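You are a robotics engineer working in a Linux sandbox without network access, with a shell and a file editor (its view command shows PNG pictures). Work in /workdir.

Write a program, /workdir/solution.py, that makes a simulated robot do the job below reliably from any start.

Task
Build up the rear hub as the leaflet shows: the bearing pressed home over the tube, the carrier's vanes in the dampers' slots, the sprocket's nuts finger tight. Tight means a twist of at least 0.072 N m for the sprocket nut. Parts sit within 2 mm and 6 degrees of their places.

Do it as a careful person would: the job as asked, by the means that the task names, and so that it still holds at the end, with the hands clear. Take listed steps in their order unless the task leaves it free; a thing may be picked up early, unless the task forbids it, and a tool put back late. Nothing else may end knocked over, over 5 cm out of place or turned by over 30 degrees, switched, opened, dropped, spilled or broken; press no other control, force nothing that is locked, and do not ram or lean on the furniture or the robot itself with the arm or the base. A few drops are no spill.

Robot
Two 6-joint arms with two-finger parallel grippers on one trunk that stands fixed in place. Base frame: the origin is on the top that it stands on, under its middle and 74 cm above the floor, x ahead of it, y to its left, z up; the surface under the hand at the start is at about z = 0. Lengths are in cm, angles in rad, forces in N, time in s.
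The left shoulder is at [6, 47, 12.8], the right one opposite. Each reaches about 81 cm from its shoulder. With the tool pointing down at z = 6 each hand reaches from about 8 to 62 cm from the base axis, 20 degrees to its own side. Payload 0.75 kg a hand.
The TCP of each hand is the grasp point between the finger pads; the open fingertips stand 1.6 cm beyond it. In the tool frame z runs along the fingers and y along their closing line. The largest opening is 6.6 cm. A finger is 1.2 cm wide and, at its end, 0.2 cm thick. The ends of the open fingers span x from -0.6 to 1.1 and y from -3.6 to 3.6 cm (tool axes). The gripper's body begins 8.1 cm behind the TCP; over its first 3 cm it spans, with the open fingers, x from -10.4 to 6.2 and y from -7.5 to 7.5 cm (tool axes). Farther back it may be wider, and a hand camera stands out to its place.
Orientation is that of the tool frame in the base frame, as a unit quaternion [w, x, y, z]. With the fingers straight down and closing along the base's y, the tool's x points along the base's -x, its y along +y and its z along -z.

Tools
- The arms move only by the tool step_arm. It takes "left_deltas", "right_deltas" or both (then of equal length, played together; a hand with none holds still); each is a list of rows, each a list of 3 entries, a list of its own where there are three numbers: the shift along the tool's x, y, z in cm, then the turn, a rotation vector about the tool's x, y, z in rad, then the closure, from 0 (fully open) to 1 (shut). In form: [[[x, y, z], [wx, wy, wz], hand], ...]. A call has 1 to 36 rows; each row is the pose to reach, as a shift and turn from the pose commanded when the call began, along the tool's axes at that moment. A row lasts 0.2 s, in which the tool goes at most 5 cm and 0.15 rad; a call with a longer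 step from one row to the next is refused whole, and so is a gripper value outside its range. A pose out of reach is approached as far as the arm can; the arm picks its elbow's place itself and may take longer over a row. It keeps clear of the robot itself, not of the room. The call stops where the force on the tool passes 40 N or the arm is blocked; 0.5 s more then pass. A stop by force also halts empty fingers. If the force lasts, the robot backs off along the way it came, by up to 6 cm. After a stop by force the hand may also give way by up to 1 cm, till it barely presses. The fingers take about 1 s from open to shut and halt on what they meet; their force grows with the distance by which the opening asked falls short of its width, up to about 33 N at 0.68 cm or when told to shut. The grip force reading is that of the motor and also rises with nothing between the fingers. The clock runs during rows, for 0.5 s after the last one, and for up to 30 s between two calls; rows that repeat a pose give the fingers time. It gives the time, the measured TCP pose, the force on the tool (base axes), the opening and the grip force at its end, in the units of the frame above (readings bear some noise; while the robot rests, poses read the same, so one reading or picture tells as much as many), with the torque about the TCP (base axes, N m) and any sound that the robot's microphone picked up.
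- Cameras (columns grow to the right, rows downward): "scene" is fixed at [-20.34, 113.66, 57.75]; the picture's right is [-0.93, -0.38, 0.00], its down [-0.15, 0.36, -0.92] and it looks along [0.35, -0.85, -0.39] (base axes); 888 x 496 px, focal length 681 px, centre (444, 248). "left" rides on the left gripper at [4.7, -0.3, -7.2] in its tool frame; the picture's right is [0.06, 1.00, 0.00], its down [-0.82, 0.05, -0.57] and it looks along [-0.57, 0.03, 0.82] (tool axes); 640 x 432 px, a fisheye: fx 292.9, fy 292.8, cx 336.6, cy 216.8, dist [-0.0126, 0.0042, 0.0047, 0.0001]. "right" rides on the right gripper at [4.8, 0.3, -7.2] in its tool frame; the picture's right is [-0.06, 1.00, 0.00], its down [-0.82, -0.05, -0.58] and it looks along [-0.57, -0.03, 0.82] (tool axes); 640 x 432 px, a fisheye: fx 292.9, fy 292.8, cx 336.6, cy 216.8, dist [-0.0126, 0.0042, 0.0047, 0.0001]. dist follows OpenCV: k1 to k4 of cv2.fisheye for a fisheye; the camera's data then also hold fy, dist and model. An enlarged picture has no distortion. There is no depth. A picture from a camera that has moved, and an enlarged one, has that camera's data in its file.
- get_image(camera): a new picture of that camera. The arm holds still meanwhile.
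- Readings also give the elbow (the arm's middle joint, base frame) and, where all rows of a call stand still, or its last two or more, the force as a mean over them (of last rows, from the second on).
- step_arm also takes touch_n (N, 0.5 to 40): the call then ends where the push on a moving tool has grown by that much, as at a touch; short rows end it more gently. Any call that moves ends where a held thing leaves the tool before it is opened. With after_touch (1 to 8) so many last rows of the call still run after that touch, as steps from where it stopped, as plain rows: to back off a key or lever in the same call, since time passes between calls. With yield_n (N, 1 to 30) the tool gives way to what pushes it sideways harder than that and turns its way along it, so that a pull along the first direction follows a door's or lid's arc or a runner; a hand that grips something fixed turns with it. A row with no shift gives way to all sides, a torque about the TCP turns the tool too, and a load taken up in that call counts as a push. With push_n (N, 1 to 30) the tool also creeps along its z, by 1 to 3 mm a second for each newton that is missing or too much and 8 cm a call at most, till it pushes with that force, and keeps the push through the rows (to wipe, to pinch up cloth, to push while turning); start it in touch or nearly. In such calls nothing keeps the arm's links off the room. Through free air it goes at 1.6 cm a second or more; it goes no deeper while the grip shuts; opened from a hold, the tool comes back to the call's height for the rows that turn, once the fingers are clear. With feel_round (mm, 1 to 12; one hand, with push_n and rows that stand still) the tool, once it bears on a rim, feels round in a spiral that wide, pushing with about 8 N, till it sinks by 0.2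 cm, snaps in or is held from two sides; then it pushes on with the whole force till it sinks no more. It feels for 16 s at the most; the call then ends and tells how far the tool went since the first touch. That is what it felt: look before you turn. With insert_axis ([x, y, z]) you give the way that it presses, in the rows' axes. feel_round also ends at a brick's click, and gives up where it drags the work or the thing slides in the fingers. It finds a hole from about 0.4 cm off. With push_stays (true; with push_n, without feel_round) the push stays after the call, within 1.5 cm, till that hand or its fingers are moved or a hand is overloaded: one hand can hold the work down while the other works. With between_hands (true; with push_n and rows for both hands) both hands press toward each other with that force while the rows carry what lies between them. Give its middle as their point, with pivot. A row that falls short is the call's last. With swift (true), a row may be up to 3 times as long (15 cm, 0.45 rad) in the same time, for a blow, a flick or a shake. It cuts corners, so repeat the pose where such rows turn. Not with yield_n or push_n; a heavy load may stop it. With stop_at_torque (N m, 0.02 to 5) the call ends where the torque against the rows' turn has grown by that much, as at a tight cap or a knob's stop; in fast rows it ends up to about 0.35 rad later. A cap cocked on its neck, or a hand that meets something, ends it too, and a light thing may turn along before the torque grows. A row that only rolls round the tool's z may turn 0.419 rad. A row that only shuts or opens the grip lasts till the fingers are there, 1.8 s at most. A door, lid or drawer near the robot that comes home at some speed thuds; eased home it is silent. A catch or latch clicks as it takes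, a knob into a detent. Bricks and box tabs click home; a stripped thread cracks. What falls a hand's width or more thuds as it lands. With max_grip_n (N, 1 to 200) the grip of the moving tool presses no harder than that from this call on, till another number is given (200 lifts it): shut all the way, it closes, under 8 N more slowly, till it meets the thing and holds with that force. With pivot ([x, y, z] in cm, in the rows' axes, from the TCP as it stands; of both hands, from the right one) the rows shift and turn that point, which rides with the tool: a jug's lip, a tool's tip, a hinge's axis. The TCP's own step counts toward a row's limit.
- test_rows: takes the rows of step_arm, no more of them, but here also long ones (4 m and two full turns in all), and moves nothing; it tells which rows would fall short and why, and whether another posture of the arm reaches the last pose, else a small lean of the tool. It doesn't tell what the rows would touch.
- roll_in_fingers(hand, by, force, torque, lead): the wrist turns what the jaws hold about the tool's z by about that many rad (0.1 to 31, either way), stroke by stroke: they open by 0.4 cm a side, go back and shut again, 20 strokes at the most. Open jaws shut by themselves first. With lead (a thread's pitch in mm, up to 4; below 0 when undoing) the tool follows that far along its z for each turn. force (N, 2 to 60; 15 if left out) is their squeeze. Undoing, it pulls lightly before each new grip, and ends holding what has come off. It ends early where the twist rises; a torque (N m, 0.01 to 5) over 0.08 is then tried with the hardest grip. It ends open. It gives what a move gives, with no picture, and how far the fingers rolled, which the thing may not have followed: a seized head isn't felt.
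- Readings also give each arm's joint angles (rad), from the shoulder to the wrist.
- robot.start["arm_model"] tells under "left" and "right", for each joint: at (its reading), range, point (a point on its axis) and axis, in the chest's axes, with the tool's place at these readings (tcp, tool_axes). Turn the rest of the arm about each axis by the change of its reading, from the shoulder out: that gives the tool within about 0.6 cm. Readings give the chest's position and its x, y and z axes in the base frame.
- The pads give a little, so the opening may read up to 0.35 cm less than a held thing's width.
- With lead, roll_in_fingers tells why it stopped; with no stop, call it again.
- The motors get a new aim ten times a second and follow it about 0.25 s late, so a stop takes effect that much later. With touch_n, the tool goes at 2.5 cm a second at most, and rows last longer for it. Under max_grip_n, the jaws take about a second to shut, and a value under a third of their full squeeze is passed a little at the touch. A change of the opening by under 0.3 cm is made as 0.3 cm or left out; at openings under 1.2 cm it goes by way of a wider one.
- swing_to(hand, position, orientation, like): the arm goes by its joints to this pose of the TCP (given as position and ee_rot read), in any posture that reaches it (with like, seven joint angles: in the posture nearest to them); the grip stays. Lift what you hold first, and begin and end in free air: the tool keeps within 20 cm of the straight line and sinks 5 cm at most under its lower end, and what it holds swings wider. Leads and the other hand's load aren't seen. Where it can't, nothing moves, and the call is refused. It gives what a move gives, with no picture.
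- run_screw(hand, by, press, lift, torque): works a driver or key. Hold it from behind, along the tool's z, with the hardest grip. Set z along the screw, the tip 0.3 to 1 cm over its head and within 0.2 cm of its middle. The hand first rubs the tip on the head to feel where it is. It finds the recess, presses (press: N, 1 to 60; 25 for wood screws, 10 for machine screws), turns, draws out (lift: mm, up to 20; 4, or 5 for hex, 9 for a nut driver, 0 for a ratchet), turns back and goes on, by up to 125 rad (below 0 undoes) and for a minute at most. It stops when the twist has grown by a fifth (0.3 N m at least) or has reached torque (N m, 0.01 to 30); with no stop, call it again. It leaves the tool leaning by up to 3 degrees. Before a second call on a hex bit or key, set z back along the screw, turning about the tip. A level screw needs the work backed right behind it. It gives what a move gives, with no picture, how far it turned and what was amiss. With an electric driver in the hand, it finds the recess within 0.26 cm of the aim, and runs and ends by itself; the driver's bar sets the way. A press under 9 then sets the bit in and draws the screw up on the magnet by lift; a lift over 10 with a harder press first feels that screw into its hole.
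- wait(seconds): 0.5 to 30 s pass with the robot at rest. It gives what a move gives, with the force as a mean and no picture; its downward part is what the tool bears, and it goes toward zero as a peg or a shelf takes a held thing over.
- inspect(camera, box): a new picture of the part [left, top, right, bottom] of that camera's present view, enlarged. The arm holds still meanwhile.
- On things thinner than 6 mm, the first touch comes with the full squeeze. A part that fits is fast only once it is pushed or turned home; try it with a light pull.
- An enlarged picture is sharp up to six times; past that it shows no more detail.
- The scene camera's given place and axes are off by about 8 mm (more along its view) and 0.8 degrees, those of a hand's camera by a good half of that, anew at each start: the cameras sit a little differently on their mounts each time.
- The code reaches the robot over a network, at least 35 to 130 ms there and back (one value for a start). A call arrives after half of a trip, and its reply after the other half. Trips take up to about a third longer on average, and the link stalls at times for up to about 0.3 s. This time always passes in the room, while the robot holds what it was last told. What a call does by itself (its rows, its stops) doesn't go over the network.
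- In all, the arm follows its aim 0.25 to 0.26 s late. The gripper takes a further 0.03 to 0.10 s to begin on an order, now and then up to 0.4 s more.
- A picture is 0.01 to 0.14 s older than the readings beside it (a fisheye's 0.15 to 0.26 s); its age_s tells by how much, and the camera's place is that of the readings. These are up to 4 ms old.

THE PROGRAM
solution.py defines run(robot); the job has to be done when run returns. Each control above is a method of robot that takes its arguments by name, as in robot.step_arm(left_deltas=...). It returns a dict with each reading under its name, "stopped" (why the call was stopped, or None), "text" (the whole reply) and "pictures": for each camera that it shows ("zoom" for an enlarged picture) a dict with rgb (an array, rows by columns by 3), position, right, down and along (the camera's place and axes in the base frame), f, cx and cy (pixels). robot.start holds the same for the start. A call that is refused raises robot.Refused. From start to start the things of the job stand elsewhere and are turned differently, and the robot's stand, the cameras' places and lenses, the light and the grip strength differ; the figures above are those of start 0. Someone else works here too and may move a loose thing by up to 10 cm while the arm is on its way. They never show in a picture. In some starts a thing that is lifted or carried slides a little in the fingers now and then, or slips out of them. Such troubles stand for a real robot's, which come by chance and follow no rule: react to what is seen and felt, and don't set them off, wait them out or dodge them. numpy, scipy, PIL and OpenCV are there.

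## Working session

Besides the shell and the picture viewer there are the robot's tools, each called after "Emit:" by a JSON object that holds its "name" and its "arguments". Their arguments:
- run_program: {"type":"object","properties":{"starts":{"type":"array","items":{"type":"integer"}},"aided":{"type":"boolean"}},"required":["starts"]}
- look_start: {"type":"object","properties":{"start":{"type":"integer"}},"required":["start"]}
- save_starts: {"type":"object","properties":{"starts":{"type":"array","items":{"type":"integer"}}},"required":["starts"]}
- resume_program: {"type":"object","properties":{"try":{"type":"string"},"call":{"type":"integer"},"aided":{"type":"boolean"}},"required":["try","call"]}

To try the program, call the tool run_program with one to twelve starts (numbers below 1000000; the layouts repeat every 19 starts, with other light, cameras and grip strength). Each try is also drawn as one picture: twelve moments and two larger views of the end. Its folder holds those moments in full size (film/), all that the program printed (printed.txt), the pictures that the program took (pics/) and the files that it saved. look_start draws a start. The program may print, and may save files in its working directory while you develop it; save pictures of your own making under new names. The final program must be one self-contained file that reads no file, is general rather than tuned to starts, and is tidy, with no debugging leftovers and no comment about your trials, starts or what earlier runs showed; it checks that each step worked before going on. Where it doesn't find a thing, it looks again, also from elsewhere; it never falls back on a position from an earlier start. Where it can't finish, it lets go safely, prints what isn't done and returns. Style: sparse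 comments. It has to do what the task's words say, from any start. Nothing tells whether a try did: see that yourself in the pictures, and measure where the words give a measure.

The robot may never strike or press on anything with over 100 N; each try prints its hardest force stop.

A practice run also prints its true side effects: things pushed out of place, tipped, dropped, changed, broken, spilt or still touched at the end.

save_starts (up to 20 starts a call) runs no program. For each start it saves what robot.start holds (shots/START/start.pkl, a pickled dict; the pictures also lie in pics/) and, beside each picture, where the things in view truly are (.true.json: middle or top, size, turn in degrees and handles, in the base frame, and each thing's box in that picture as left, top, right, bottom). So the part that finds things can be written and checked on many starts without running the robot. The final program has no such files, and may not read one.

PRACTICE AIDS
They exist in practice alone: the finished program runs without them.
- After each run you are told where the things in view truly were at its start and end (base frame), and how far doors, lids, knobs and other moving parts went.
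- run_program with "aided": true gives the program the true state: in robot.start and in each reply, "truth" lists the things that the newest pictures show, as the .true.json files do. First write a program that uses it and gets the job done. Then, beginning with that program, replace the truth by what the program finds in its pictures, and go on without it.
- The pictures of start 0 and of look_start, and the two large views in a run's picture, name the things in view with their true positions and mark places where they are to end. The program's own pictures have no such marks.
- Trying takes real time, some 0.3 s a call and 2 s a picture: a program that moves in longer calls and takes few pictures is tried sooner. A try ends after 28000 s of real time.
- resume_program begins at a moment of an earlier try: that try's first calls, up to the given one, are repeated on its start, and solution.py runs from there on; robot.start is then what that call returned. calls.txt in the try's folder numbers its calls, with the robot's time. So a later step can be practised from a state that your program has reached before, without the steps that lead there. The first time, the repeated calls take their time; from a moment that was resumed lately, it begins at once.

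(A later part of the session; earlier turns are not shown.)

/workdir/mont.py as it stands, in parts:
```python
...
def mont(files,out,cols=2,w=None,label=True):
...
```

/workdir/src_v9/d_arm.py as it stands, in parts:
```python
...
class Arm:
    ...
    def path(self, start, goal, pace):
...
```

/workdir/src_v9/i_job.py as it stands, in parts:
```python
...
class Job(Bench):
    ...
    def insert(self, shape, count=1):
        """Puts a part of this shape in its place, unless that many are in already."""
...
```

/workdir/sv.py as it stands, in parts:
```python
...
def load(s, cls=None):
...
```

Emit:
{"name": "run_program", "arguments": {"starts": [500,501,502,503,504,505,506,507,508,509,510,511], "aided": false}}

```text
start 500: the program ran to its end; ended at 1361 s after 837 calls; force stops 0; side effects: none; picture: runs/051_start500/film.png
truly, at the start (base frame, cm): rear wheel hub middle [27.5, 6.0, 3.5], turned -80.0 degrees; distance tube middle [20.5, -8.3, 2.4], turned 4.0 degrees; rubber damper middle [28.7, -28.6, 1.2], turned 147.0 degrees; rubber damper middle [13.2, -29.7, 1.2], turned 88.0 degrees; rubber damper middle [48.9, -26.6, 1.2], turned -113.0 degrees; rubber damper middle [7.7, -12.3, 1.2], turned -134.0 degrees; sprocket carrier middle [39.5, -11.8, 2.3], turned -77.0 degrees; rear sprocket middle [34.5, 26.0, 2.5], turned -90.0 degrees; wheel bearing middle [43.5, -35.0, 0.6], turned 125.0 degrees; sprocket nut middle [20.1, 33.7, 0.5], turned 14.0 degrees; sprocket nut middle [36.4, 18.5, 0.5], turned -49.0 degrees; sprocket nut middle [11.3, -3.9, 0.5], turned 103.0 degrees; sprocket nut middle [10.6, 20.2, 0.5], turned 57.0 degrees; leaflet middle [59.6, 13.6, 13.3], turned -93.0 degrees
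truly, at the end (base frame, cm): rear wheel hub middle [24.8, -1.2, 3.5], turned -84.0 degrees; distance tube middle [24.7, -1.2, 3.4], turned 34.0 degrees; rubber damper middle [20.9, -1.5, 5.8], turned -175.0 degrees; rubber damper middle [28.6, -0.7, 5.8], turned 6.0 degrees; rubber damper middle [25.1, -5.0, 5.8], turned -85.0 degrees; rubber damper middle [24.4, 2.7, 5.8], turned 96.0 degrees; sprocket carrier middle [24.7, -1.1, 7.7], turned -84.0 degrees; rear sprocket middle [24.7, -1.1, 8.0], turned -174.0 degrees; wheel bearing middle [24.8, -1.2, 6.5], turned 178.0 degrees; sprocket nut middle [27.6, 2.4, 8.8], turned -33.0 degrees; sprocket nut middle [21.9, -4.6, 8.8], turned -103.0 degrees; sprocket nut middle [28.2, -3.9, 8.8], turned 131.0 degrees; sprocket nut middle [21.2, 1.8, 8.8], turned 60.0 degrees
carrier: the carrier is not in its seat
nut 2: stopped in row 3 (left hand): the held thing left the tool; the commanded pose is now the measured one
nut 2: the fingers have slipped off the nut

start 501: the program ran to its end; ended at 1106 s after 670 calls; force stops 0; side effects: none; picture: runs/051_start501/film.png
truly, at the start (base frame, cm): rear wheel hub middle [31.5, 12.1, 3.5], turned -71.0 degrees; rubber damper middle [14.5, -18.0, 1.2], turned -50.0 degrees; rubber damper middle [50.5, -15.1, 1.2], turned 37.0 degrees; rubber damper middle [56.8, -25.9, 1.2], turned 18.0 degrees; rubber damper middle [18.1, -36.9, 1.2], turned -88.0 degrees; sprocket carrier middle [32.3, -10.5, 2.3], turned -88.0 degrees; rear sprocket middle [34.5, 31.0, 2.5], turned -90.0 degrees; wheel bearing middle [6.6, 7.2, 0.6], turned 117.0 degrees; sprocket nut middle [4.9, 17.5, 0.5], turned 12.0 degrees; sprocket nut middle [27.8, 42.8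, 0.5], turned 68.0 degrees; sprocket nut middle [17.3, 11.0, 0.5], turned 19.0 degrees; sprocket nut middle [10.6, 28.4, 0.5], turned 24.0 degrees; leaflet middle [57.0, 19.0, 13.3], turned -89.0 degrees
truly, at the end (base frame, cm): rear wheel hub middle [20.5, -0.1, 3.5], turned -70.0 degrees; rubber damper middle [19.2, 3.5, 5.8], turned 110.0 degrees; sprocket carrier middle [20.5, -0.2, 7.7], turned -69.0 degrees; rear sprocket middle [20.5, -0.2, 8.0], turned -160.0 degrees; sprocket nut middle [22.4, 3.9, 8.8], turned 13.0 degrees; sprocket nut middle [16.4, 1.7, 8.8], turned -8.0 degrees; sprocket nut middle [18.7, -4.3, 8.8], turned -48.0 degrees; sprocket nut middle [24.6, -2.1, 8.8], turned -45.0 degrees; leaflet middle [57.0, 19.0, 13.3], turned -89.0 degrees
bearing: the bearing needs another grip

start 502: the program ran to its end; ended at 1116 s after 679 calls; force stops 0; side effects: none; picture: runs/051_start502/film.png
truly, at the start (base frame, cm): rear wheel hub middle [33.0, -6.3, 3.5], turned -82.0 degrees; distance tube middle [21.2, 2.0, 2.4], turned -167.0 degrees; rubber damper middle [29.3, -32.6, 1.2], turned -91.0 degrees; rubber damper middle [23.2, -23.6, 1.2], turned 171.0 degrees; rubber damper middle [13.7, -33.1, 1.2], turned 68.0 degrees; rubber damper middle [38.8, -39.8, 1.2], turned 38.0 degrees; sprocket carrier middle [45.4, -25.4, 2.3], turned -109.0 degrees; rear sprocket middle [39.5, 16.0, 2.5], turned -90.0 degrees; wheel bearing middle [13.4, 0.2, 0.6], turned 23.0 degrees; sprocket nut middle [10.2, -9.2, 0.5], turned 97.0 degrees; sprocket nut middle [17.6, 14.7, 0.5], turned 24.0 degrees; sprocket nut middle [29.4, 12.0, 0.5], turned 153.0 degrees; sprocket nut middle [32.5, 26.6, 0.5], turned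 32.0 degrees; leaflet middle [66.0, -6.4, 13.3], turned -89.0 degrees
truly, at the end (base frame, cm): rear wheel hub middle [25.0, -0.5, 3.5], turned -83.0 degrees; distance tube middle [25.0, -0.5, 3.4], turned -170.0 degrees; rubber damper middle [25.5, -4.3, 5.8], turned -84.0 degrees; rubber damper middle [21.2, -1.0, 5.8], turned -173.0 degrees; rubber damper middle [24.6, 3.3, 5.8], turned 97.0 degrees; rubber damper middle [28.9, -0.1, 5.8], turned 7.0 degrees; sprocket carrier middle [25.1, -0.5, 7.7], turned -83.0 degrees; rear sprocket middle [25.1, -0.5, 8.0], turned -173.0 degrees; wheel bearing middle [25.0, -0.5, 6.5], turned -15.0 degrees; sprocket nut middle [28.6, -3.3, 8.8], turned 91.0 degrees; sprocket nut middle [21.5, 2.2, 8.8], turned -1.0 degrees; sprocket nut middle [22.3, -4.1, 8.8], turned 157.0 degrees; sprocket nut middle [27.8, 3.0, 8.8], turned 28.0 degrees
damper 3: the damper is not where it was

start 503: the program ran to its end; ended at 1127 s after 660 calls; force stops 0; side effects: none; picture: runs/051_start503/film.png
truly, at the start (base frame, cm): rear wheel hub middle [30.5, -5.0, 3.5], turned -80.0 degrees; distance tube middle [23.4, -25.2, 2.4], turned 53.0 degrees; rubber damper middle [11.3, -25.2, 1.2], turned -97.0 degrees; rubber damper middle [41.7, -48.6, 1.2], turned 30.0 degrees; rubber damper middle [46.7, -0.8, 1.2], turned 32.0 degrees; rubber damper middle [25.1, -44.7, 1.2], turned -112.0 degrees; sprocket carrier middle [35.2, -26.0, 2.3], turned 45.0 degrees; rear sprocket middle [39.5, 16.0, 2.5], turned -90.0 degrees; wheel bearing middle [42.5, -40.6, 0.6], turned 166.0 degrees; sprocket nut middle [31.1, 30.3, 0.5], turned 79.0 degrees; sprocket nut middle [48.8, 20.2, 0.5], turned 105.0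 degrees; sprocket nut middle [11.2, 19.5, 0.5], turned -33.0 degrees; sprocket nut middle [49.4, 6.2, 0.5], turned -89.0 degrees; leaflet middle [63.2, -5.6, 13.3], turned -95.0 degrees
truly, at the end (base frame, cm): rear wheel hub middle [23.3, -0.7, 3.5], turned -82.0 degrees; distance tube middle [23.3, -0.7, 3.4], turned 77.0 degrees; rubber damper middle [22.8, 3.1, 5.8], turned 98.0 degrees; rubber damper middle [27.2, -0.2, 5.8], turned 8.0 degrees; sprocket carrier middle [23.3, -0.8, 7.7], turned 98.0 degrees; rear sprocket middle [23.3, -0.7, 8.0], turned -172.0 degrees; wheel bearing middle [23.3, -0.7, 6.5], turned -142.0 degrees; sprocket nut middle [26.0, 2.8, 8.8], turned 31.0 degrees; sprocket nut middle [20.6, -4.3, 8.8], turned 1.0 degrees; sprocket nut middle [19.7, 2.0, 8.8], turned -57.0 degrees; sprocket nut middle [26.9, -3.5, 8.8], turned -90.0 degrees

start 504: the program ran to its end; ended at 1327 s after 787 calls; force stops 0; side effects: none; picture: runs/051_start504/film.png
truly, at the start (base frame, cm): rear wheel hub middle [13.7, 13.1, 3.5], turned 103.0 degrees; distance tube middle [34.7, -44.5, 2.4], turned 24.0 degrees; rubber damper middle [20.7, -5.0, 1.2], turned 152.0 degrees; rubber damper middle [8.9, -8.2, 1.2], turned -148.0 degrees; rubber damper middle [50.5, -38.1, 1.2], turned -7.0 degrees; rubber damper middle [20.6, -25.7, 1.2], turned -124.0 degrees; sprocket carrier middle [39.3, -23.9, 2.3], turned 5.0 degrees; rear sprocket middle [39.5, 16.0, 2.5], turned -90.0 degrees; wheel bearing middle [36.8, -36.1, 0.6], turned 48.0 degrees; sprocket nut middle [29.1, 22.2, 0.5], turned 35.0 degrees; sprocket nut middle [45.3, 0.3, 0.5], turned 111.0 degrees; sprocket nut middle [32.7, 1.6, 0.5], turned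 -99.0 degrees; sprocket nut middle [22.9, 25.4, 0.5], turned 100.0 degrees; leaflet middle [65.4, -15.5, 13.3], turned -90.0 degrees
truly, at the end (base frame, cm): rear wheel hub middle [21.0, 0.4, 3.5], turned 119.0 degrees; rubber damper middle [19.2, 3.7, 5.8], turned 119.0 degrees; rubber damper middle [17.6, -1.5, 5.8], turned -151.0 degrees; rubber damper middle [24.4, 2.2, 5.8], turned 29.0 degrees; rubber damper middle [22.8, -2.9, 5.8], turned -61.0 degrees; sprocket carrier middle [21.1, 0.4, 7.7], turned 29.0 degrees; rear sprocket middle [21.1, 0.3, 8.0], turned -152.0 degrees; wheel bearing middle [21.0, 0.4, 6.5], turned 98.0 degrees; sprocket nut middle [22.3, 4.7, 8.8], turned 23.0 degrees; sprocket nut middle [19.8, -3.9, 8.8], turned 22.0 degrees; sprocket nut middle [16.8, 1.7, 8.8], turned -99.0 degrees; sprocket nut middle [25.4, -0.9, 8.8], turned 81.0 degrees
carrier: the carrier is not in its seat

start 505: the program ran to its end; ended at 1289 s after 765 calls; force stops 0; side effects: none; picture: runs/051_start505/film.png
truly, at the start (base frame, cm): rear wheel hub middle [30.0, -5.1, 3.5], turned -86.0 degrees; distance tube middle [38.5, -43.3, 2.4], turned 158.0 degrees; rubber damper middle [21.8, -19.2, 1.2], turned 24.0 degrees; rubber damper middle [21.5, -31.1, 1.2], turned -180.0 degrees; rubber damper middle [43.9, -7.6, 1.2], turned 159.0 degrees; rubber damper middle [22.5, -40.8, 1.2], turned -70.0 degrees; sprocket carrier middle [44.2, -23.7, 2.3], turned 36.0 degrees; rear sprocket middle [39.5, 16.0, 2.5], turned -90.0 degrees; wheel bearing middle [39.1, -37.7, 0.6], turned 180.0 degrees; sprocket nut middle [19.0, -0.6, 0.5], turned -120.0 degrees; sprocket nut middle [52.6, 5.4, 0.5], turned -4.0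 degrees; sprocket nut middle [15.4, -0.5, 0.5], turned 110.0 degrees; sprocket nut middle [27.6, 31.5, 0.5], turned 124.0 degrees; leaflet middle [66.3, -1.7, 13.3], turned -89.0 degrees
truly, at the end (base frame, cm): rear wheel hub middle [22.4, -1.1, 3.5], turned -85.0 degrees; distance tube middle [22.4, -1.1, 3.4], turned -124.0 degrees; rubber damper middle [22.8, -4.9, 5.8], turned -85.0 degrees; rubber damper middle [18.6, -1.4, 5.8], turned -175.0 degrees; rubber damper middle [22.2, 2.7, 5.8], turned 95.0 degrees; rubber damper middle [26.4, -0.7, 5.8], turned 5.0 degrees; sprocket carrier middle [22.5, -1.0, 7.7], turned 95.0 degrees; rear sprocket middle [22.5, -1.0, 8.0], turned -175.0 degrees; wheel bearing middle [22.4, -1.1, 6.5], turned -110.0 degrees; sprocket nut middle [19.6, -4.5, 8.8], turned 178.0 degrees; sprocket nut middle [26.0, -3.9, 8.8], turned -33.0 degrees; sprocket nut middle [19.0, 1.9, 8.8], turned 42.0 degrees; sprocket nut middle [25.4, 2.5, 8.8], turned 89.0 degrees
sprocket: the sprocket does not go in
nut 1: the sprocket is not where it was

start 506: the program ran to its end; ended at 1380 s after 819 calls; force stops 0; side effects: none; picture: runs/051_start506/film.png
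truly, at the start (base frame, cm): rear wheel hub middle [32.9, 3.6, 3.5], turned 92.0 degrees; distance tube middle [31.1, -33.2, 2.4], turned -149.0 degrees; rubber damper middle [45.7, -34.7, 1.2], turned 89.0 degrees; rubber damper middle [19.6, -13.0, 1.2], turned -8.0 degrees; rubber damper middle [21.0, -29.3, 1.2], turned -55.0 degrees; rubber damper middle [40.5, -40.8, 1.2], turned 89.0 degrees; sprocket carrier middle [31.9, -15.6, 2.3], turned -78.0 degrees; rear sprocket middle [34.5, 21.0, 2.5], turned -90.0 degrees; wheel bearing middle [20.3, 0.4, 0.6], turned 46.0 degrees; sprocket nut middle [15.7, 22.7, 0.5], turned -117.0 degrees; sprocket nut middle [14.8, 1.0, 0.5], turned 144.0 degrees; sprocket nut middle [34.6, 28.4, 0.5], turned 147.0 degrees; sprocket nut middle [21.9, 6.4, 0.5], turned -68.0 degrees; leaflet middle [57.5, -6.3, 13.3], turned -80.0 degrees
truly, at the end (base frame, cm): rear wheel hub middle [23.5, -1.4, 3.5], turned 96.0 degrees; distance tube middle [23.4, -1.5, 3.4], turned -102.0 degrees; rubber damper middle [23.0, 2.4, 5.8], turned 96.0 degrees; rubber damper middle [27.3, -1.0, 5.8], turned 7.0 degrees; rubber damper middle [23.9, -5.2, 5.8], turned -84.0 degrees; rubber damper middle [19.6, -1.9, 5.8], turned -174.0 degrees; sprocket carrier middle [23.4, -1.4, 7.7], turned -83.0 degrees; rear sprocket middle [23.4, -1.4, 8.0], turned -84.0 degrees; wheel bearing middle [23.5, -1.4, 6.5], turned 77.0 degrees; sprocket nut middle [20.6, -4.9, 8.8], turned -125.0 degrees; sprocket nut middle [26.2, 2.1, 8.8], turned 148.0 degrees; sprocket nut middle [26.9, -4.2, 8.8], turned 147.0 degrees; sprocket nut middle [19.9, 1.4, 8.8], turned -121.0 degrees
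bearing: the bearing slipped out of the fingers
bearing: the bearing is not in its seat
damper 4: the hand does not get to its place
sprocket: the sprocket slipped out of the fingers

start 507: the program ran to its end; ended at 1136 s after 638 calls; force stops 0; side effects: none; picture: runs/051_start507/film.png
truly, at the start (base frame, cm): rear wheel hub middle [19.3, -0.2, 3.5], turned 176.0 degrees; rubber damper middle [47.4, -37.0, 1.2], turned -77.0 degrees; rubber damper middle [35.0, -36.6, 1.2], turned -162.0 degrees; rubber damper middle [41.1, -18.0, 1.2], turned 111.0 degrees; rubber damper middle [23.7, -30.5, 1.2], turned -132.0 degrees; sprocket carrier middle [44.3, -2.8, 2.3], turned -151.0 degrees; rear sprocket middle [39.5, 26.0, 2.5], turned -90.0 degrees; wheel bearing middle [21.9, -13.5, 0.6], turned -117.0 degrees; sprocket nut middle [23.4, 25.9, 0.5], turned 176.0 degrees; sprocket nut middle [42.7, 40.9, 0.5], turned 16.0 degrees; sprocket nut middle [27.1, 26.6, 0.5], turned 117.0 degrees; sprocket nut middle [26.1, 32.8, 0.5], turned 144.0 degrees; leaflet middle [67.2, 6.6, 13.3], turned -90.0 degrees
truly, at the end (base frame, cm): rear wheel hub middle [19.3, -0.1, 3.5], turned 175.0 degrees; rubber damper middle [23.2, -0.5, 5.8], turned -5.0 degrees; rubber damper middle [19.7, 3.7, 5.8], turned 85.0 degrees; rubber damper middle [15.5, 0.2, 5.8], turned 175.0 degrees; rubber damper middle [19.1, -4.0, 5.8], turned -95.0 degrees; sprocket carrier middle [19.3, -0.1, 7.7], turned -95.0 degrees; rear sprocket middle [19.3, -0.1, 8.0], turned 175.0 degrees; wheel bearing middle [19.3, -0.1, 6.5], turned -124.0 degrees; sprocket nut middle [16.4, 3.3, 8.8], turned 135.0 degrees; sprocket nut middle [22.8, 2.8, 8.8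], turned -41.0 degrees; sprocket nut middle [15.9, -3.0, 8.8], turned 76.0 degrees; sprocket nut middle [22.2, -3.6, 8.8], turned 61.0 degrees
damper 3: the damper slipped out of the fingers
sprocket: the sprocket slipped out of the fingers

start 508: the program ran to its end; ended at 1110 s after 681 calls; force stops 0; side effects: none; picture: runs/051_start508/film.png
truly, at the start (base frame, cm): rear wheel hub middle [25.8, -7.9, 3.5], turned 111.0 degrees; distance tube middle [16.9, -21.2, 2.4], turned 180.0 degrees; rubber damper middle [24.0, -38.6, 1.2], turned -100.0 degrees; rubber damper middle [36.2, -39.9, 1.2], turned -42.0 degrees; rubber damper middle [20.6, -47.1, 1.2], turned 106.0 degrees; rubber damper middle [37.6, -60.0, 1.2], turned -14.0 degrees; sprocket carrier middle [34.2, -25.8, 2.3], turned 178.0 degrees; rear sprocket middle [34.5, 11.0, 2.5], turned -90.0 degrees; wheel bearing middle [5.5, -26.6, 0.6], turned -72.0 degrees; sprocket nut middle [22.8, 16.5, 0.5], turned 21.0 degrees; sprocket nut middle [18.8, 25.5, 0.5], turned -95.0 degrees; sprocket nut middle [39.4, -13.5, 0.5], turned 166.0 degrees; sprocket nut middle [40.1, -3.0, 0.5], turned -93.0 degrees; leaflet middle [54.4, -6.5, 13.3], turned -90.0 degrees
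truly, at the end (base frame, cm): rear wheel hub middle [22.6, -2.4, 3.5], turned 124.0 degrees; distance tube middle [22.7, -2.5, 3.4], turned -172.0 degrees; rubber damper middle [24.7, -5.5, 5.8], turned -56.0 degrees; rubber damper middle [26.0, -0.3, 5.8], turned 33.0 degrees; rubber damper middle [19.5, -4.6, 5.8], turned -146.0 degrees; rubber damper middle [20.6, 0.8, 5.8], turned 124.0 degrees; sprocket carrier middle [22.7, -2.5, 7.7], turned -147.0 degrees; rear sprocket middle [22.7, -2.4, 8.0], turned -57.0 degrees; sprocket nut middle [23.6, 1.9, 8.8], turned 25.0 degrees; sprocket nut middle [18.3, -1.6, 8.8], turned -124.0 degrees; sprocket nut middle [27.1, -3.4, 8.8], turned 144.0 degrees; sprocket nut middle [21.8, -6.9, 8.8], turned 144.0 degrees
damper 2: the fingers have not got the damper
damper 4: the damper is not where it was

start 509: the program ran to its end; ended at 1455 s after 805 calls; force stops 0; side effects: none; picture: runs/051_start509/film.png
truly, at the start (base frame, cm): rear wheel hub middle [34.0, 0.1, 3.5], turned 90.0 degrees; distance tube middle [26.3, 10.5, 2.4], turned -97.0 degrees; rubber damper middle [40.8, -31.4, 1.2], turned 115.0 degrees; rubber damper middle [17.8, -31.9, 1.2], turned 69.0 degrees; rubber damper middle [11.7, -13.9, 1.2], turned 96.0 degrees; rubber damper middle [38.1, -41.0, 1.2], turned -53.0 degrees; sprocket carrier middle [40.0, -18.4, 2.3], turned 83.0 degrees; rear sprocket middle [39.5, 21.0, 2.5], turned -90.0 degrees; wheel bearing middle [48.4, -5.9, 0.6], turned 140.0 degrees; sprocket nut middle [23.1, 27.7, 0.5], turned -107.0 degrees; sprocket nut middle [18.3, 9.3, 0.5], turned 147.0 degrees; sprocket nut middle [22.7, -0.6, 0.5], turned -95.0 degrees; sprocket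 nut middle [47.1, 1.9, 0.5], turned 151.0 degrees; leaflet middle [67.4, 5.9, 13.3], turned -91.0 degrees
truly, at the end (base frame, cm): rear wheel hub middle [25.0, -2.3, 3.5], turned 81.0 degrees; distance tube middle [25.1, -2.3, 3.4], turned -112.0 degrees; rubber damper middle [21.1, -1.6, 5.8], turned 171.0 degrees; rubber damper middle [24.4, -6.0, 5.8], turned -100.0 degrees; rubber damper middle [25.7, 1.5, 5.8], turned 81.0 degrees; rubber damper middle [28.8, -2.9, 5.8], turned -9.0 degrees; sprocket carrier middle [25.0, -2.3, 7.7], turned 81.0 degrees; rear sprocket middle [25.0, -2.2, 8.0], turned 170.0 degrees; sprocket nut middle [28.6, 0.3, 8.8], turned -105.0 degrees; sprocket nut middle [22.4, 1.4, 8.8], turned 133.0 degrees; sprocket nut middle [21.3, -4.9, 8.8], turned -19.0 degrees; sprocket nut middle [27.6, -5.9, 8.8], turned 71.0 degrees
tube: the nut slipped out of the fingers
tube: the hub needs another grip
damper 4: the damper slipped out of the fingers
carrier: the carrier slipped out of the fingers
nut 1: the nut slipped out of the fingers

start 510: the program ran to its end; ended at 1963 s after 1029 calls; force stops 0; side effects: none; picture: runs/051_start510/film.png
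truly, at the start (base frame, cm): rear wheel hub middle [31.7, 10.5, 3.5], turned -91.0 degrees; distance tube middle [46.1, 17.4, 2.4], turned -43.0 degrees; rubber damper middle [31.4, -38.8, 1.2], turned -91.0 degrees; rubber damper middle [29.3, -13.2, 1.2], turned -50.0 degrees; rubber damper middle [35.7, -27.5, 1.2], turned -150.0 degrees; rubber damper middle [59.6, -26.0, 1.2], turned -37.0 degrees; sprocket carrier middle [43.0, -8.2, 2.3], turned -88.0 degrees; rear sprocket middle [39.5, 31.0, 2.5], turned -90.0 degrees; wheel bearing middle [14.7, -8.4, 0.6], turned 29.0 degrees; sprocket nut middle [20.7, 12.4, 0.5], turned -149.0 degrees; sprocket nut middle [21.0, 31.5, 0.5], turned 105.0 degrees; sprocket nut middle [44.9, 46.3, 0.5], turned -72.0 degrees; sprocket nut middle [9.1, 29.2, 0.5], turned -98.0 degrees; leaflet middle [64.6, 9.3, 13.3], turned -94.0 degrees
truly, at the end (base frame, cm): rear wheel hub middle [23.0, -0.3, 3.5], turned -104.0 degrees; distance tube middle [23.0, -0.2, 3.4], turned -14.0 degrees; rubber damper middle [26.8, -1.3, 5.8], turned -15.0 degrees; rubber damper middle [22.1, -4.0, 5.8], turned -105.0 degrees; rubber damper middle [19.3, 0.7, 5.8], turned 166.0 degrees; sprocket carrier middle [23.0, -0.2, 7.7], turned -104.0 degrees; rear sprocket middle [23.0, -0.3, 8.0], turned -14.0 degrees; wheel bearing middle [23.0, -0.3, 6.5], turned 58.0 degrees; sprocket nut middle [25.3, -4.1, 8.8], turned -170.0 degrees; sprocket nut middle [19.2, -2.5, 8.8], turned 69.0 degrees; sprocket nut middle [26.9, 2.1, 8.8], turned -170.0 degrees; sprocket nut middle [20.7, 3.6, 8.8], turned -111.0 degrees
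tube: the tube slipped out of the fingers
bearing: the bearing is not in its seat
bearing: the bearing slipped out of the fingers
bearing: the bearing is not where it was
sprocket: the sprocket slipped out of the fingers
sprocket: the sprocket slipped out of the fingers
sprocket: the sprocket slipped out of the fingers
nut 1: the nut slipped out of the fingers

start 511: the program ran to its end; ended at 1339 s after 751 calls; force stops 0; side effects: none; picture: runs/051_start511/film.png
truly, at the start (base frame, cm): rear wheel hub middle [27.1, 7.1, 3.5], turned -6.0 degrees; distance tube middle [17.5, 18.7, 2.4], turned -109.0 degrees; rubber damper middle [52.3, -38.6, 1.2], turned 159.0 degrees; rubber damper middle [25.2, -34.0, 1.2], turned -123.0 degrees; rubber damper middle [35.9, -32.9, 1.2], turned 10.0 degrees; rubber damper middle [21.9, -23.5, 1.2], turned 176.0 degrees; sprocket carrier middle [40.9, -18.3, 2.3], turned -95.0 degrees; rear sprocket middle [39.5, 26.0, 2.5], turned -90.0 degrees; wheel bearing middle [22.8, -8.9, 0.6], turned -60.0 degrees; sprocket nut middle [21.4, 37.6, 0.5], turned 116.0 degrees; sprocket nut middle [14.9, 7.0, 0.5], turned 78.0 degrees; sprocket nut middle [52.7, 23.5, 0.5], turned 93.0 degrees; sprocket nut middle [25.8, 23.1, 0.5], turned 143.0 degrees; leaflet middle [61.7, -1.6, 13.3], turned -87.0 degrees
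truly, at the end (base frame, cm): rear wheel hub middle [24.8, -1.3, 3.5], turned -20.0 degrees; distance tube middle [24.8, -1.2, 3.4], turned -123.0 degrees; rubber damper middle [23.6, -4.9, 5.8], turned -110.0 degrees; rubber damper middle [26.2, 2.3, 5.8], turned 70.0 degrees; sprocket carrier middle [24.9, -1.3, 7.7], turned -109.0 degrees; rear sprocket middle [24.9, -1.3, 8.0], turned -109.0 degrees; wheel bearing middle [24.8, -1.3, 6.5], turned -59.0 degrees; sprocket nut middle [22.9, 2.7, 8.8], turned 64.0 degrees; sprocket nut middle [26.8, -5.4, 8.8], turned 65.0 degrees; sprocket nut middle [28.9, 0.6, 8.8], turned 91.0 degrees; sprocket nut middle [20.8, -3.3, 8.8], turned 122.0 degrees
bearing: the bearing is not in its seat
nut 2: the fingers have not got the nut
nut 2: the nut is not where it was
```

```bash
cd /workdir && md5sum solution.py; ls runs/051_start501 runs/051_start501/film; ls runs/051_start501/pics | wc -l; ls runs/051_start501/pics | tail -6; tail -3 runs/051_start501/calls.txt; cat pic.py mont.py; grep -c . runs/051_start5*/printed.txt
```

```text
3e8a5bb1a67bfe164f75b1652597330b  solution.py
runs/051_start501:
calls.txt
film
film.png
pics
printed.txt
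solution.py

runs/051_start501/film:
00_0s.png
01_39s.png
02_66s.png
03_158s.png
04_196s.png
05_279s.png
06_346s.png
07_484s.png
08_598s.png
09_823s.png
10_963s.png
11_1106s.png
224
700_zoom.json
700_zoom.png
712_zoom.json
712_zoom.png
720_zoom.json
720_zoom.png
668 1101.5 s step_arm
669 1101.6 s inspect
670 1105.9 s step_arm
# pic.py RUN call... -> paths of the pictures taken at these calls
import sys,pickle,glob,os
def paths(run):
    L=pickle.load(open(run+'/log.pkl','rb'));fs=sorted(f for f in glob.glob(run+'/pics/*.png') if not os.path.basename(f).startswith('000'));fs.sort(key=lambda f:int(os.path.basename(f).split('_')[0]))
    return dict(zip([i for i,l in enumerate(L) if l[0] in('inspect','get_image')],fs))
if __name__=='__main__':
    P=paths(sys.argv[1]); print(' '.join(P[int(c)] for c in sys.argv[2:]))
import sys,cv2,numpy as np
def mont(files,out,cols=2,w=None,label=True):
    ims=[]
    for f in files:
        im=cv2.imread(f) if isinstance(f,str) else f
        if w: im=cv2.resize(im,(w,int(im.shape[0]*w/im.shape[1])),interpolation=cv2.INTER_AREA if w<im.shape[1] else cv2.INTER_CUBIC)
        im=im.copy()
        if label and isinstance(f,str): cv2.putText(im,f.split('/')[-1],(4,14),0,0.5,(0,255,255),1)
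        ims.append(im)
    H=max(i.shape[0] for i in ims);W=max(i.shape[1] for i in ims)
    rows=(len(ims)+cols-1)//cols
    o=np.zeros((rows*H,cols*W,3),np.uint8)
    for k,i in enumerate(ims): o[k//cols*H:k//cols*H+i.shape[0],k%cols*W:k%cols*W+i.shape[1]]=i
    cv2.imwrite(out,o)
if __name__=='__main__':
    mont(sys.argv[4:],sys.argv[1],int(sys.argv[2]),int(sys.argv[3]) or None)
runs/051_start500/printed.txt:3
runs/051_start501/printed.txt:1
runs/051_start502/printed.txt:1
runs/051_start503/printed.txt:0
runs/051_start504/printed.txt:1
runs/051_start505/printed.txt:2
runs/051_start506/printed.txt:4
runs/051_start507/printed.txt:2
runs/051_start508/printed.txt:2
runs/051_start509/printed.txt:5
runs/051_start510/printed.txt:8
runs/051_start511/printed.txt:3
```

View /workdir/runs/051_start501/film.png

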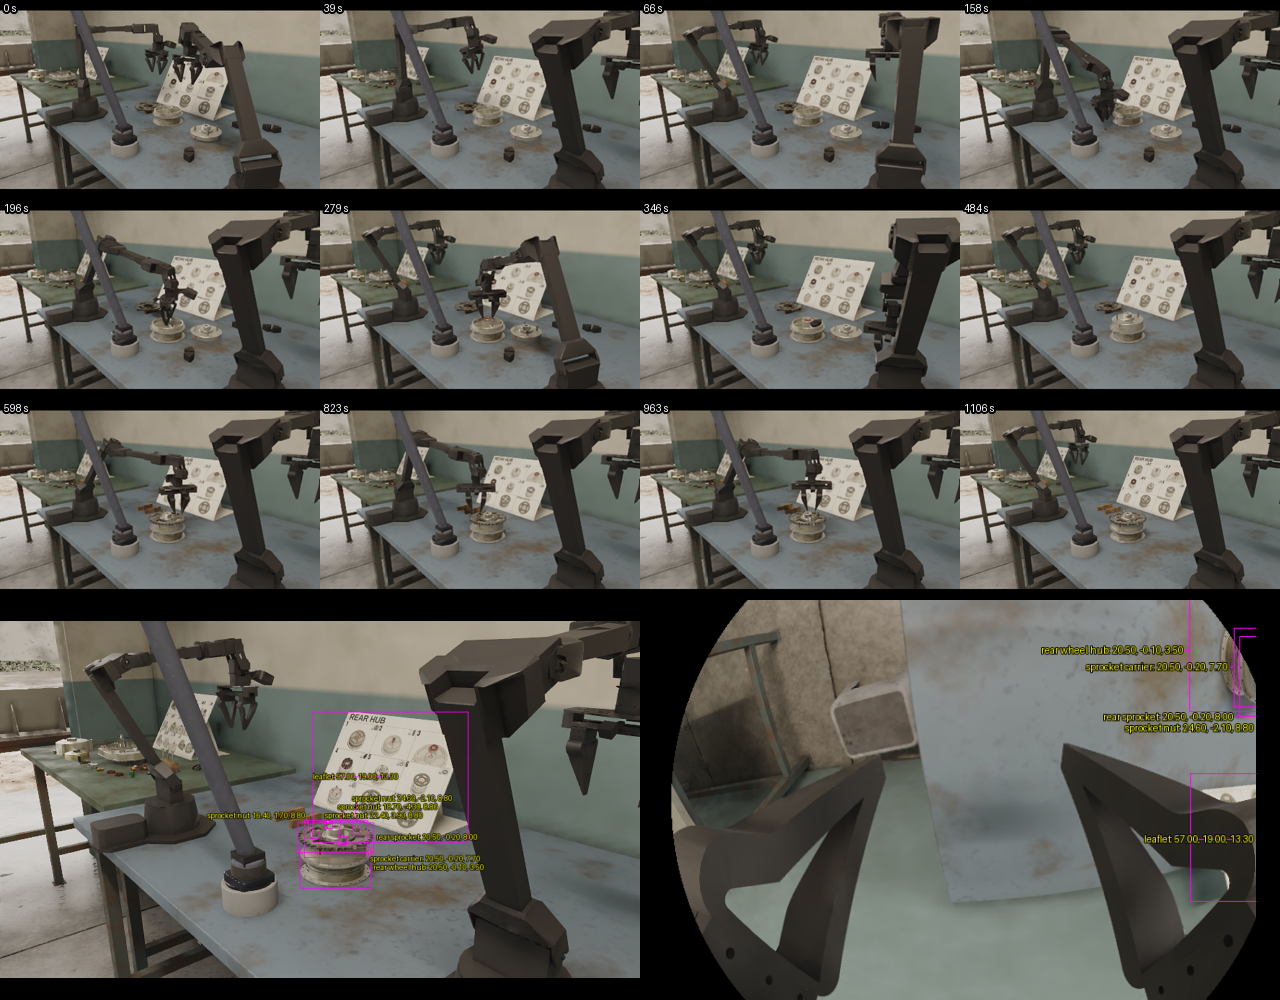

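```bash
cd /workdir && cat > tmp/open_hub.py <<'E'
import glob, os, sys, json, cv2, numpy as np
sys.path.insert(0, '.')
from mont import mont
from multiprocessing import Pool
def pics(d):
    fs = [f for f in glob.glob(d + '/pics/*_zoom.png')]
    return sorted(fs, key=lambda f: int(os.path.basename(f).split('_')[0]))
if __name__ == '__main__':
    d = sys.argv[1]; fs = pics(d); a, b = int(sys.argv[2]), int(sys.argv[3])
    print(len(fs), json.load(open(fs[0].replace('.png', '.json'))))
    mont(fs[a:b], 'tmp/sheet.png', 10, 128)
E
python3 tmp/open_hub.py runs/051_start501 40 100
```

```text
109 {'position': [23.02, 46.82, 33.16], 'right': [-0.0591, 0.9983, -0.01], 'down': [0.8148, 0.054, 0.5771], 'along': [0.5766, 0.0259, -0.8166], 'f': 505.5, 'cx': 321.4, 'cy': 311.5, 'age_s': 0.217}
```

View /workdir/tmp/sheet.png

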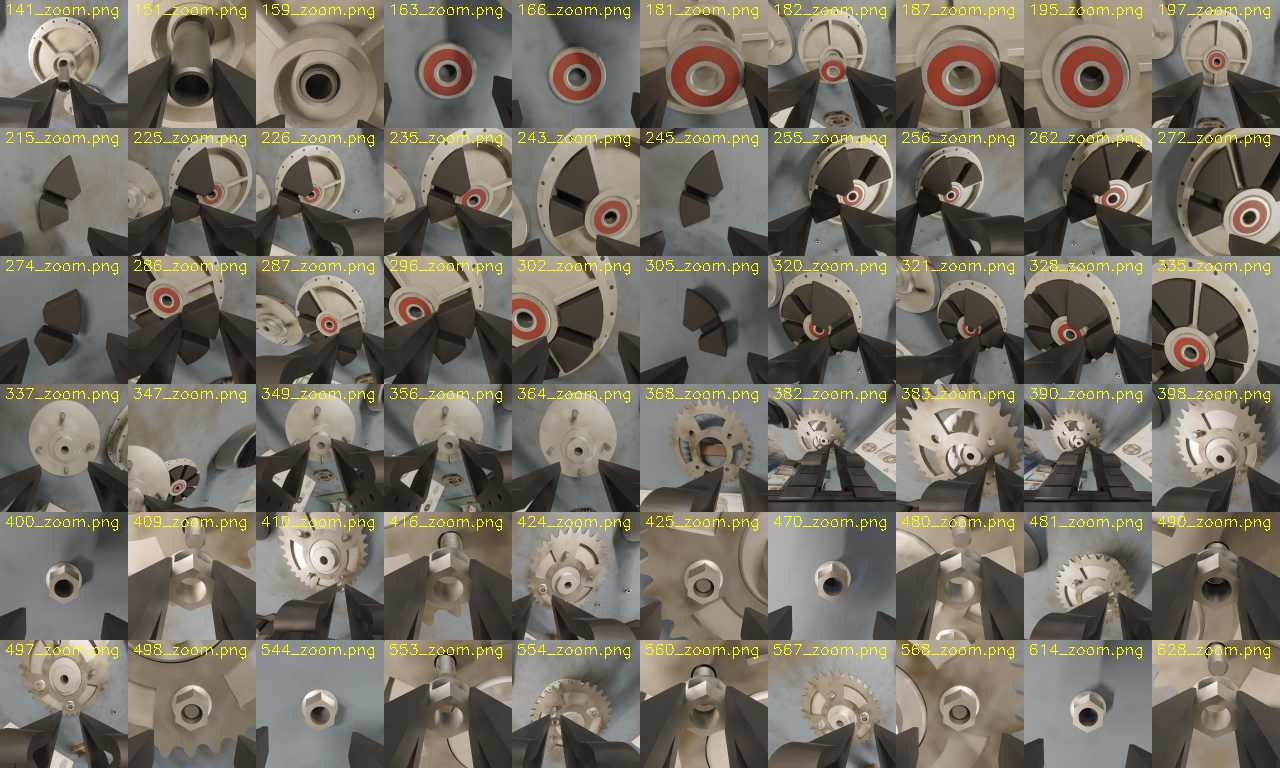

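```bash
cd /workdir && cat > tmp/open2.py <<'E'
import glob, os, sys, cv2, numpy as np
sys.path.insert(0, '.'); sys.path.insert(0, 'tmp')
from mont import mont
from open_hub import pics
out = []
for d in sorted(glob.glob('runs/%s_start*' % sys.argv[1])):
    best = None
    for f in pics(d):
        im = cv2.imread(f).astype(float)
        red = (im[..., 2] > 1.7 * im[..., 1]) & (im[..., 2] > 1.7 * im[..., 0]) & (im[..., 2] > 70)
        if red.sum() > 7000: best = f
    im = cv2.resize(cv2.imread(best), (320, 320), interpolation=cv2.INTER_AREA)
    cv2.putText(im, d[-3:] + ' ' + os.path.basename(best)[:3], (4, 16), 0, 0.6, (0, 255, 255), 2); out.append(im)
mont(out, 'tmp/open.png', 4, label=False)
out = []
for d in sorted(glob.glob('runs/%s_start*' % sys.argv[1])):
    im = cv2.imread(sorted(glob.glob(d + '/film/*.png'))[-1]); h, w = im.shape[:2]
    im = cv2.resize(im, (426, int(426 * h / w)), interpolation=cv2.INTER_AREA)
    cv2.putText(im, d[-3:], (4, 16), 0, 0.6, (0, 255, 255), 2); out.append(im)
mont(out, 'tmp/ends.png', 3, label=False)
E
python3 tmp/open2.py 051
```

```text
(no output)
```

View /workdir/tmp/open.png

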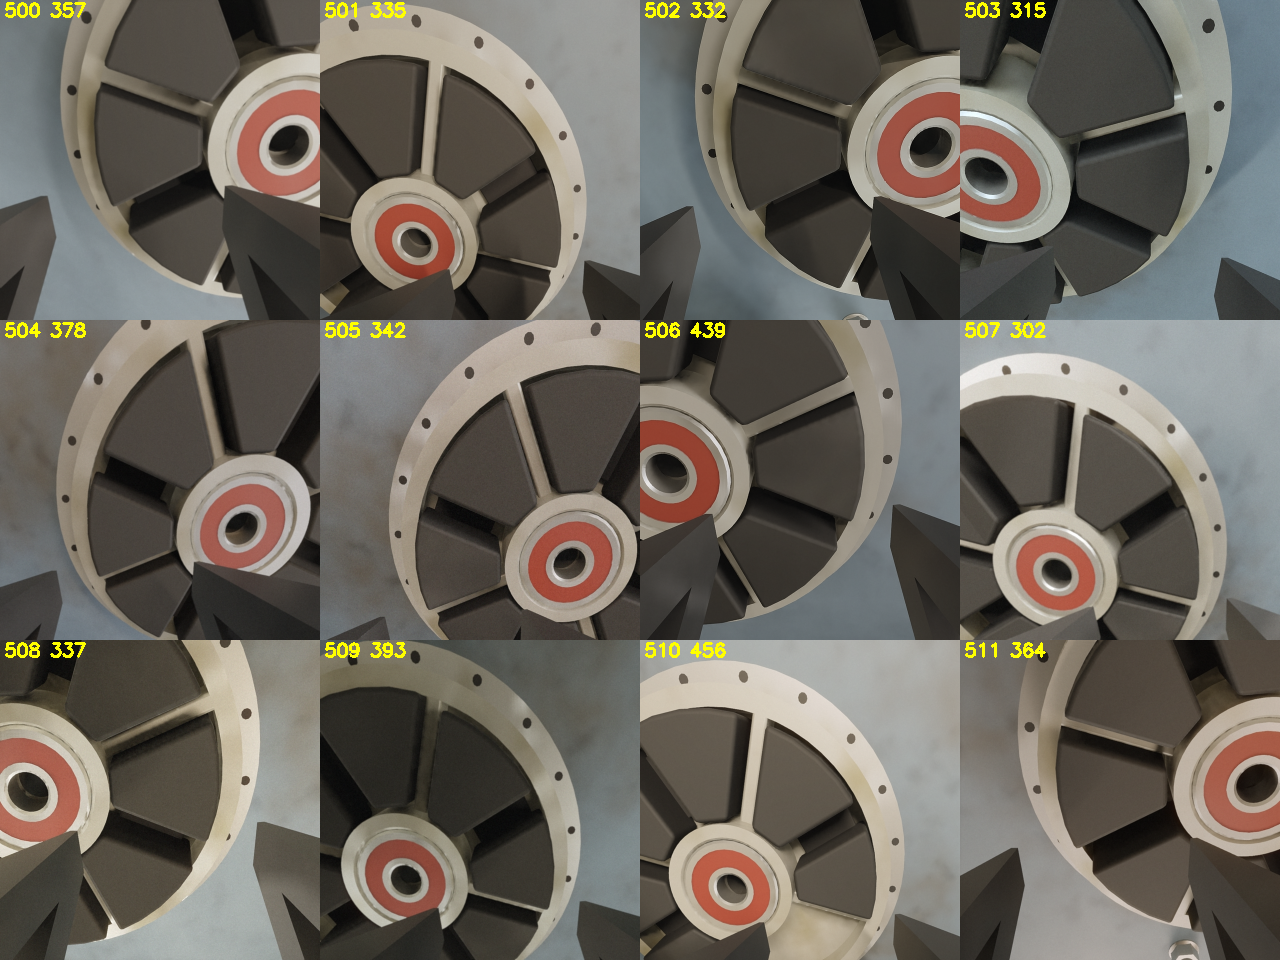

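View /workdir/tmp/ends.png

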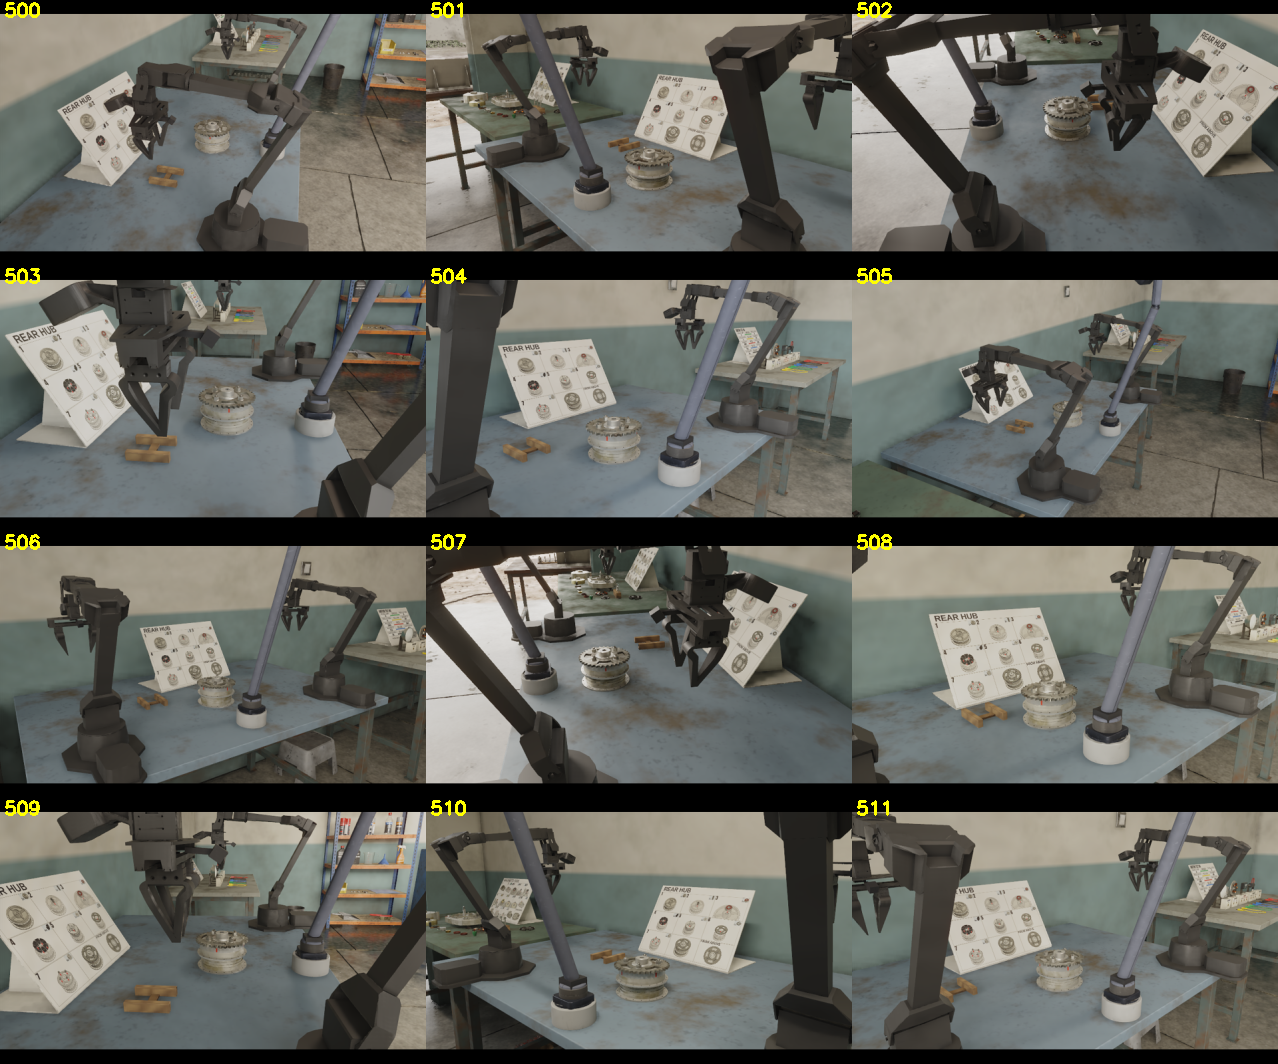

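```bash
cd /workdir && cat > tmp/open3.py <<'E'
import glob, os, sys, cv2, numpy as np
sys.path.insert(0, '.'); sys.path.insert(0, 'tmp')
from mont import mont
from open_hub import pics
def tile(f, w=256):
    im = cv2.resize(cv2.imread(f), (w, w), interpolation=cv2.INTER_AREA)
    cv2.putText(im, f.split('/')[1][-3:] + ' ' + os.path.basename(f)[:3], (4, 16), 0, 0.6, (0, 255, 255), 2); return im
fs = pics('runs/051_start510'); k = [i for i, f in enumerate(fs) if os.path.basename(f).startswith('456')][0]
out = [tile(f) for f in fs[k + 1:k + 11]]
for s in (504, 507):
    fs = pics('runs/051_start%d' % s); red = []
    for f in fs:
        im = cv2.imread(f).astype(float)
        red.append(((im[..., 2] > 1.7 * im[..., 1]) & (im[..., 2] > 1.7 * im[..., 0]) & (im[..., 2] > 70)).sum())
    k = next(i for i, r in enumerate(red) if r > 50000)
    out += [tile(f) for f in fs[k - 4:k + 1]]
mont(out, 'tmp/open3.png', 5, label=False)
E
python3 tmp/open3.py
```

```text
(no output)
```

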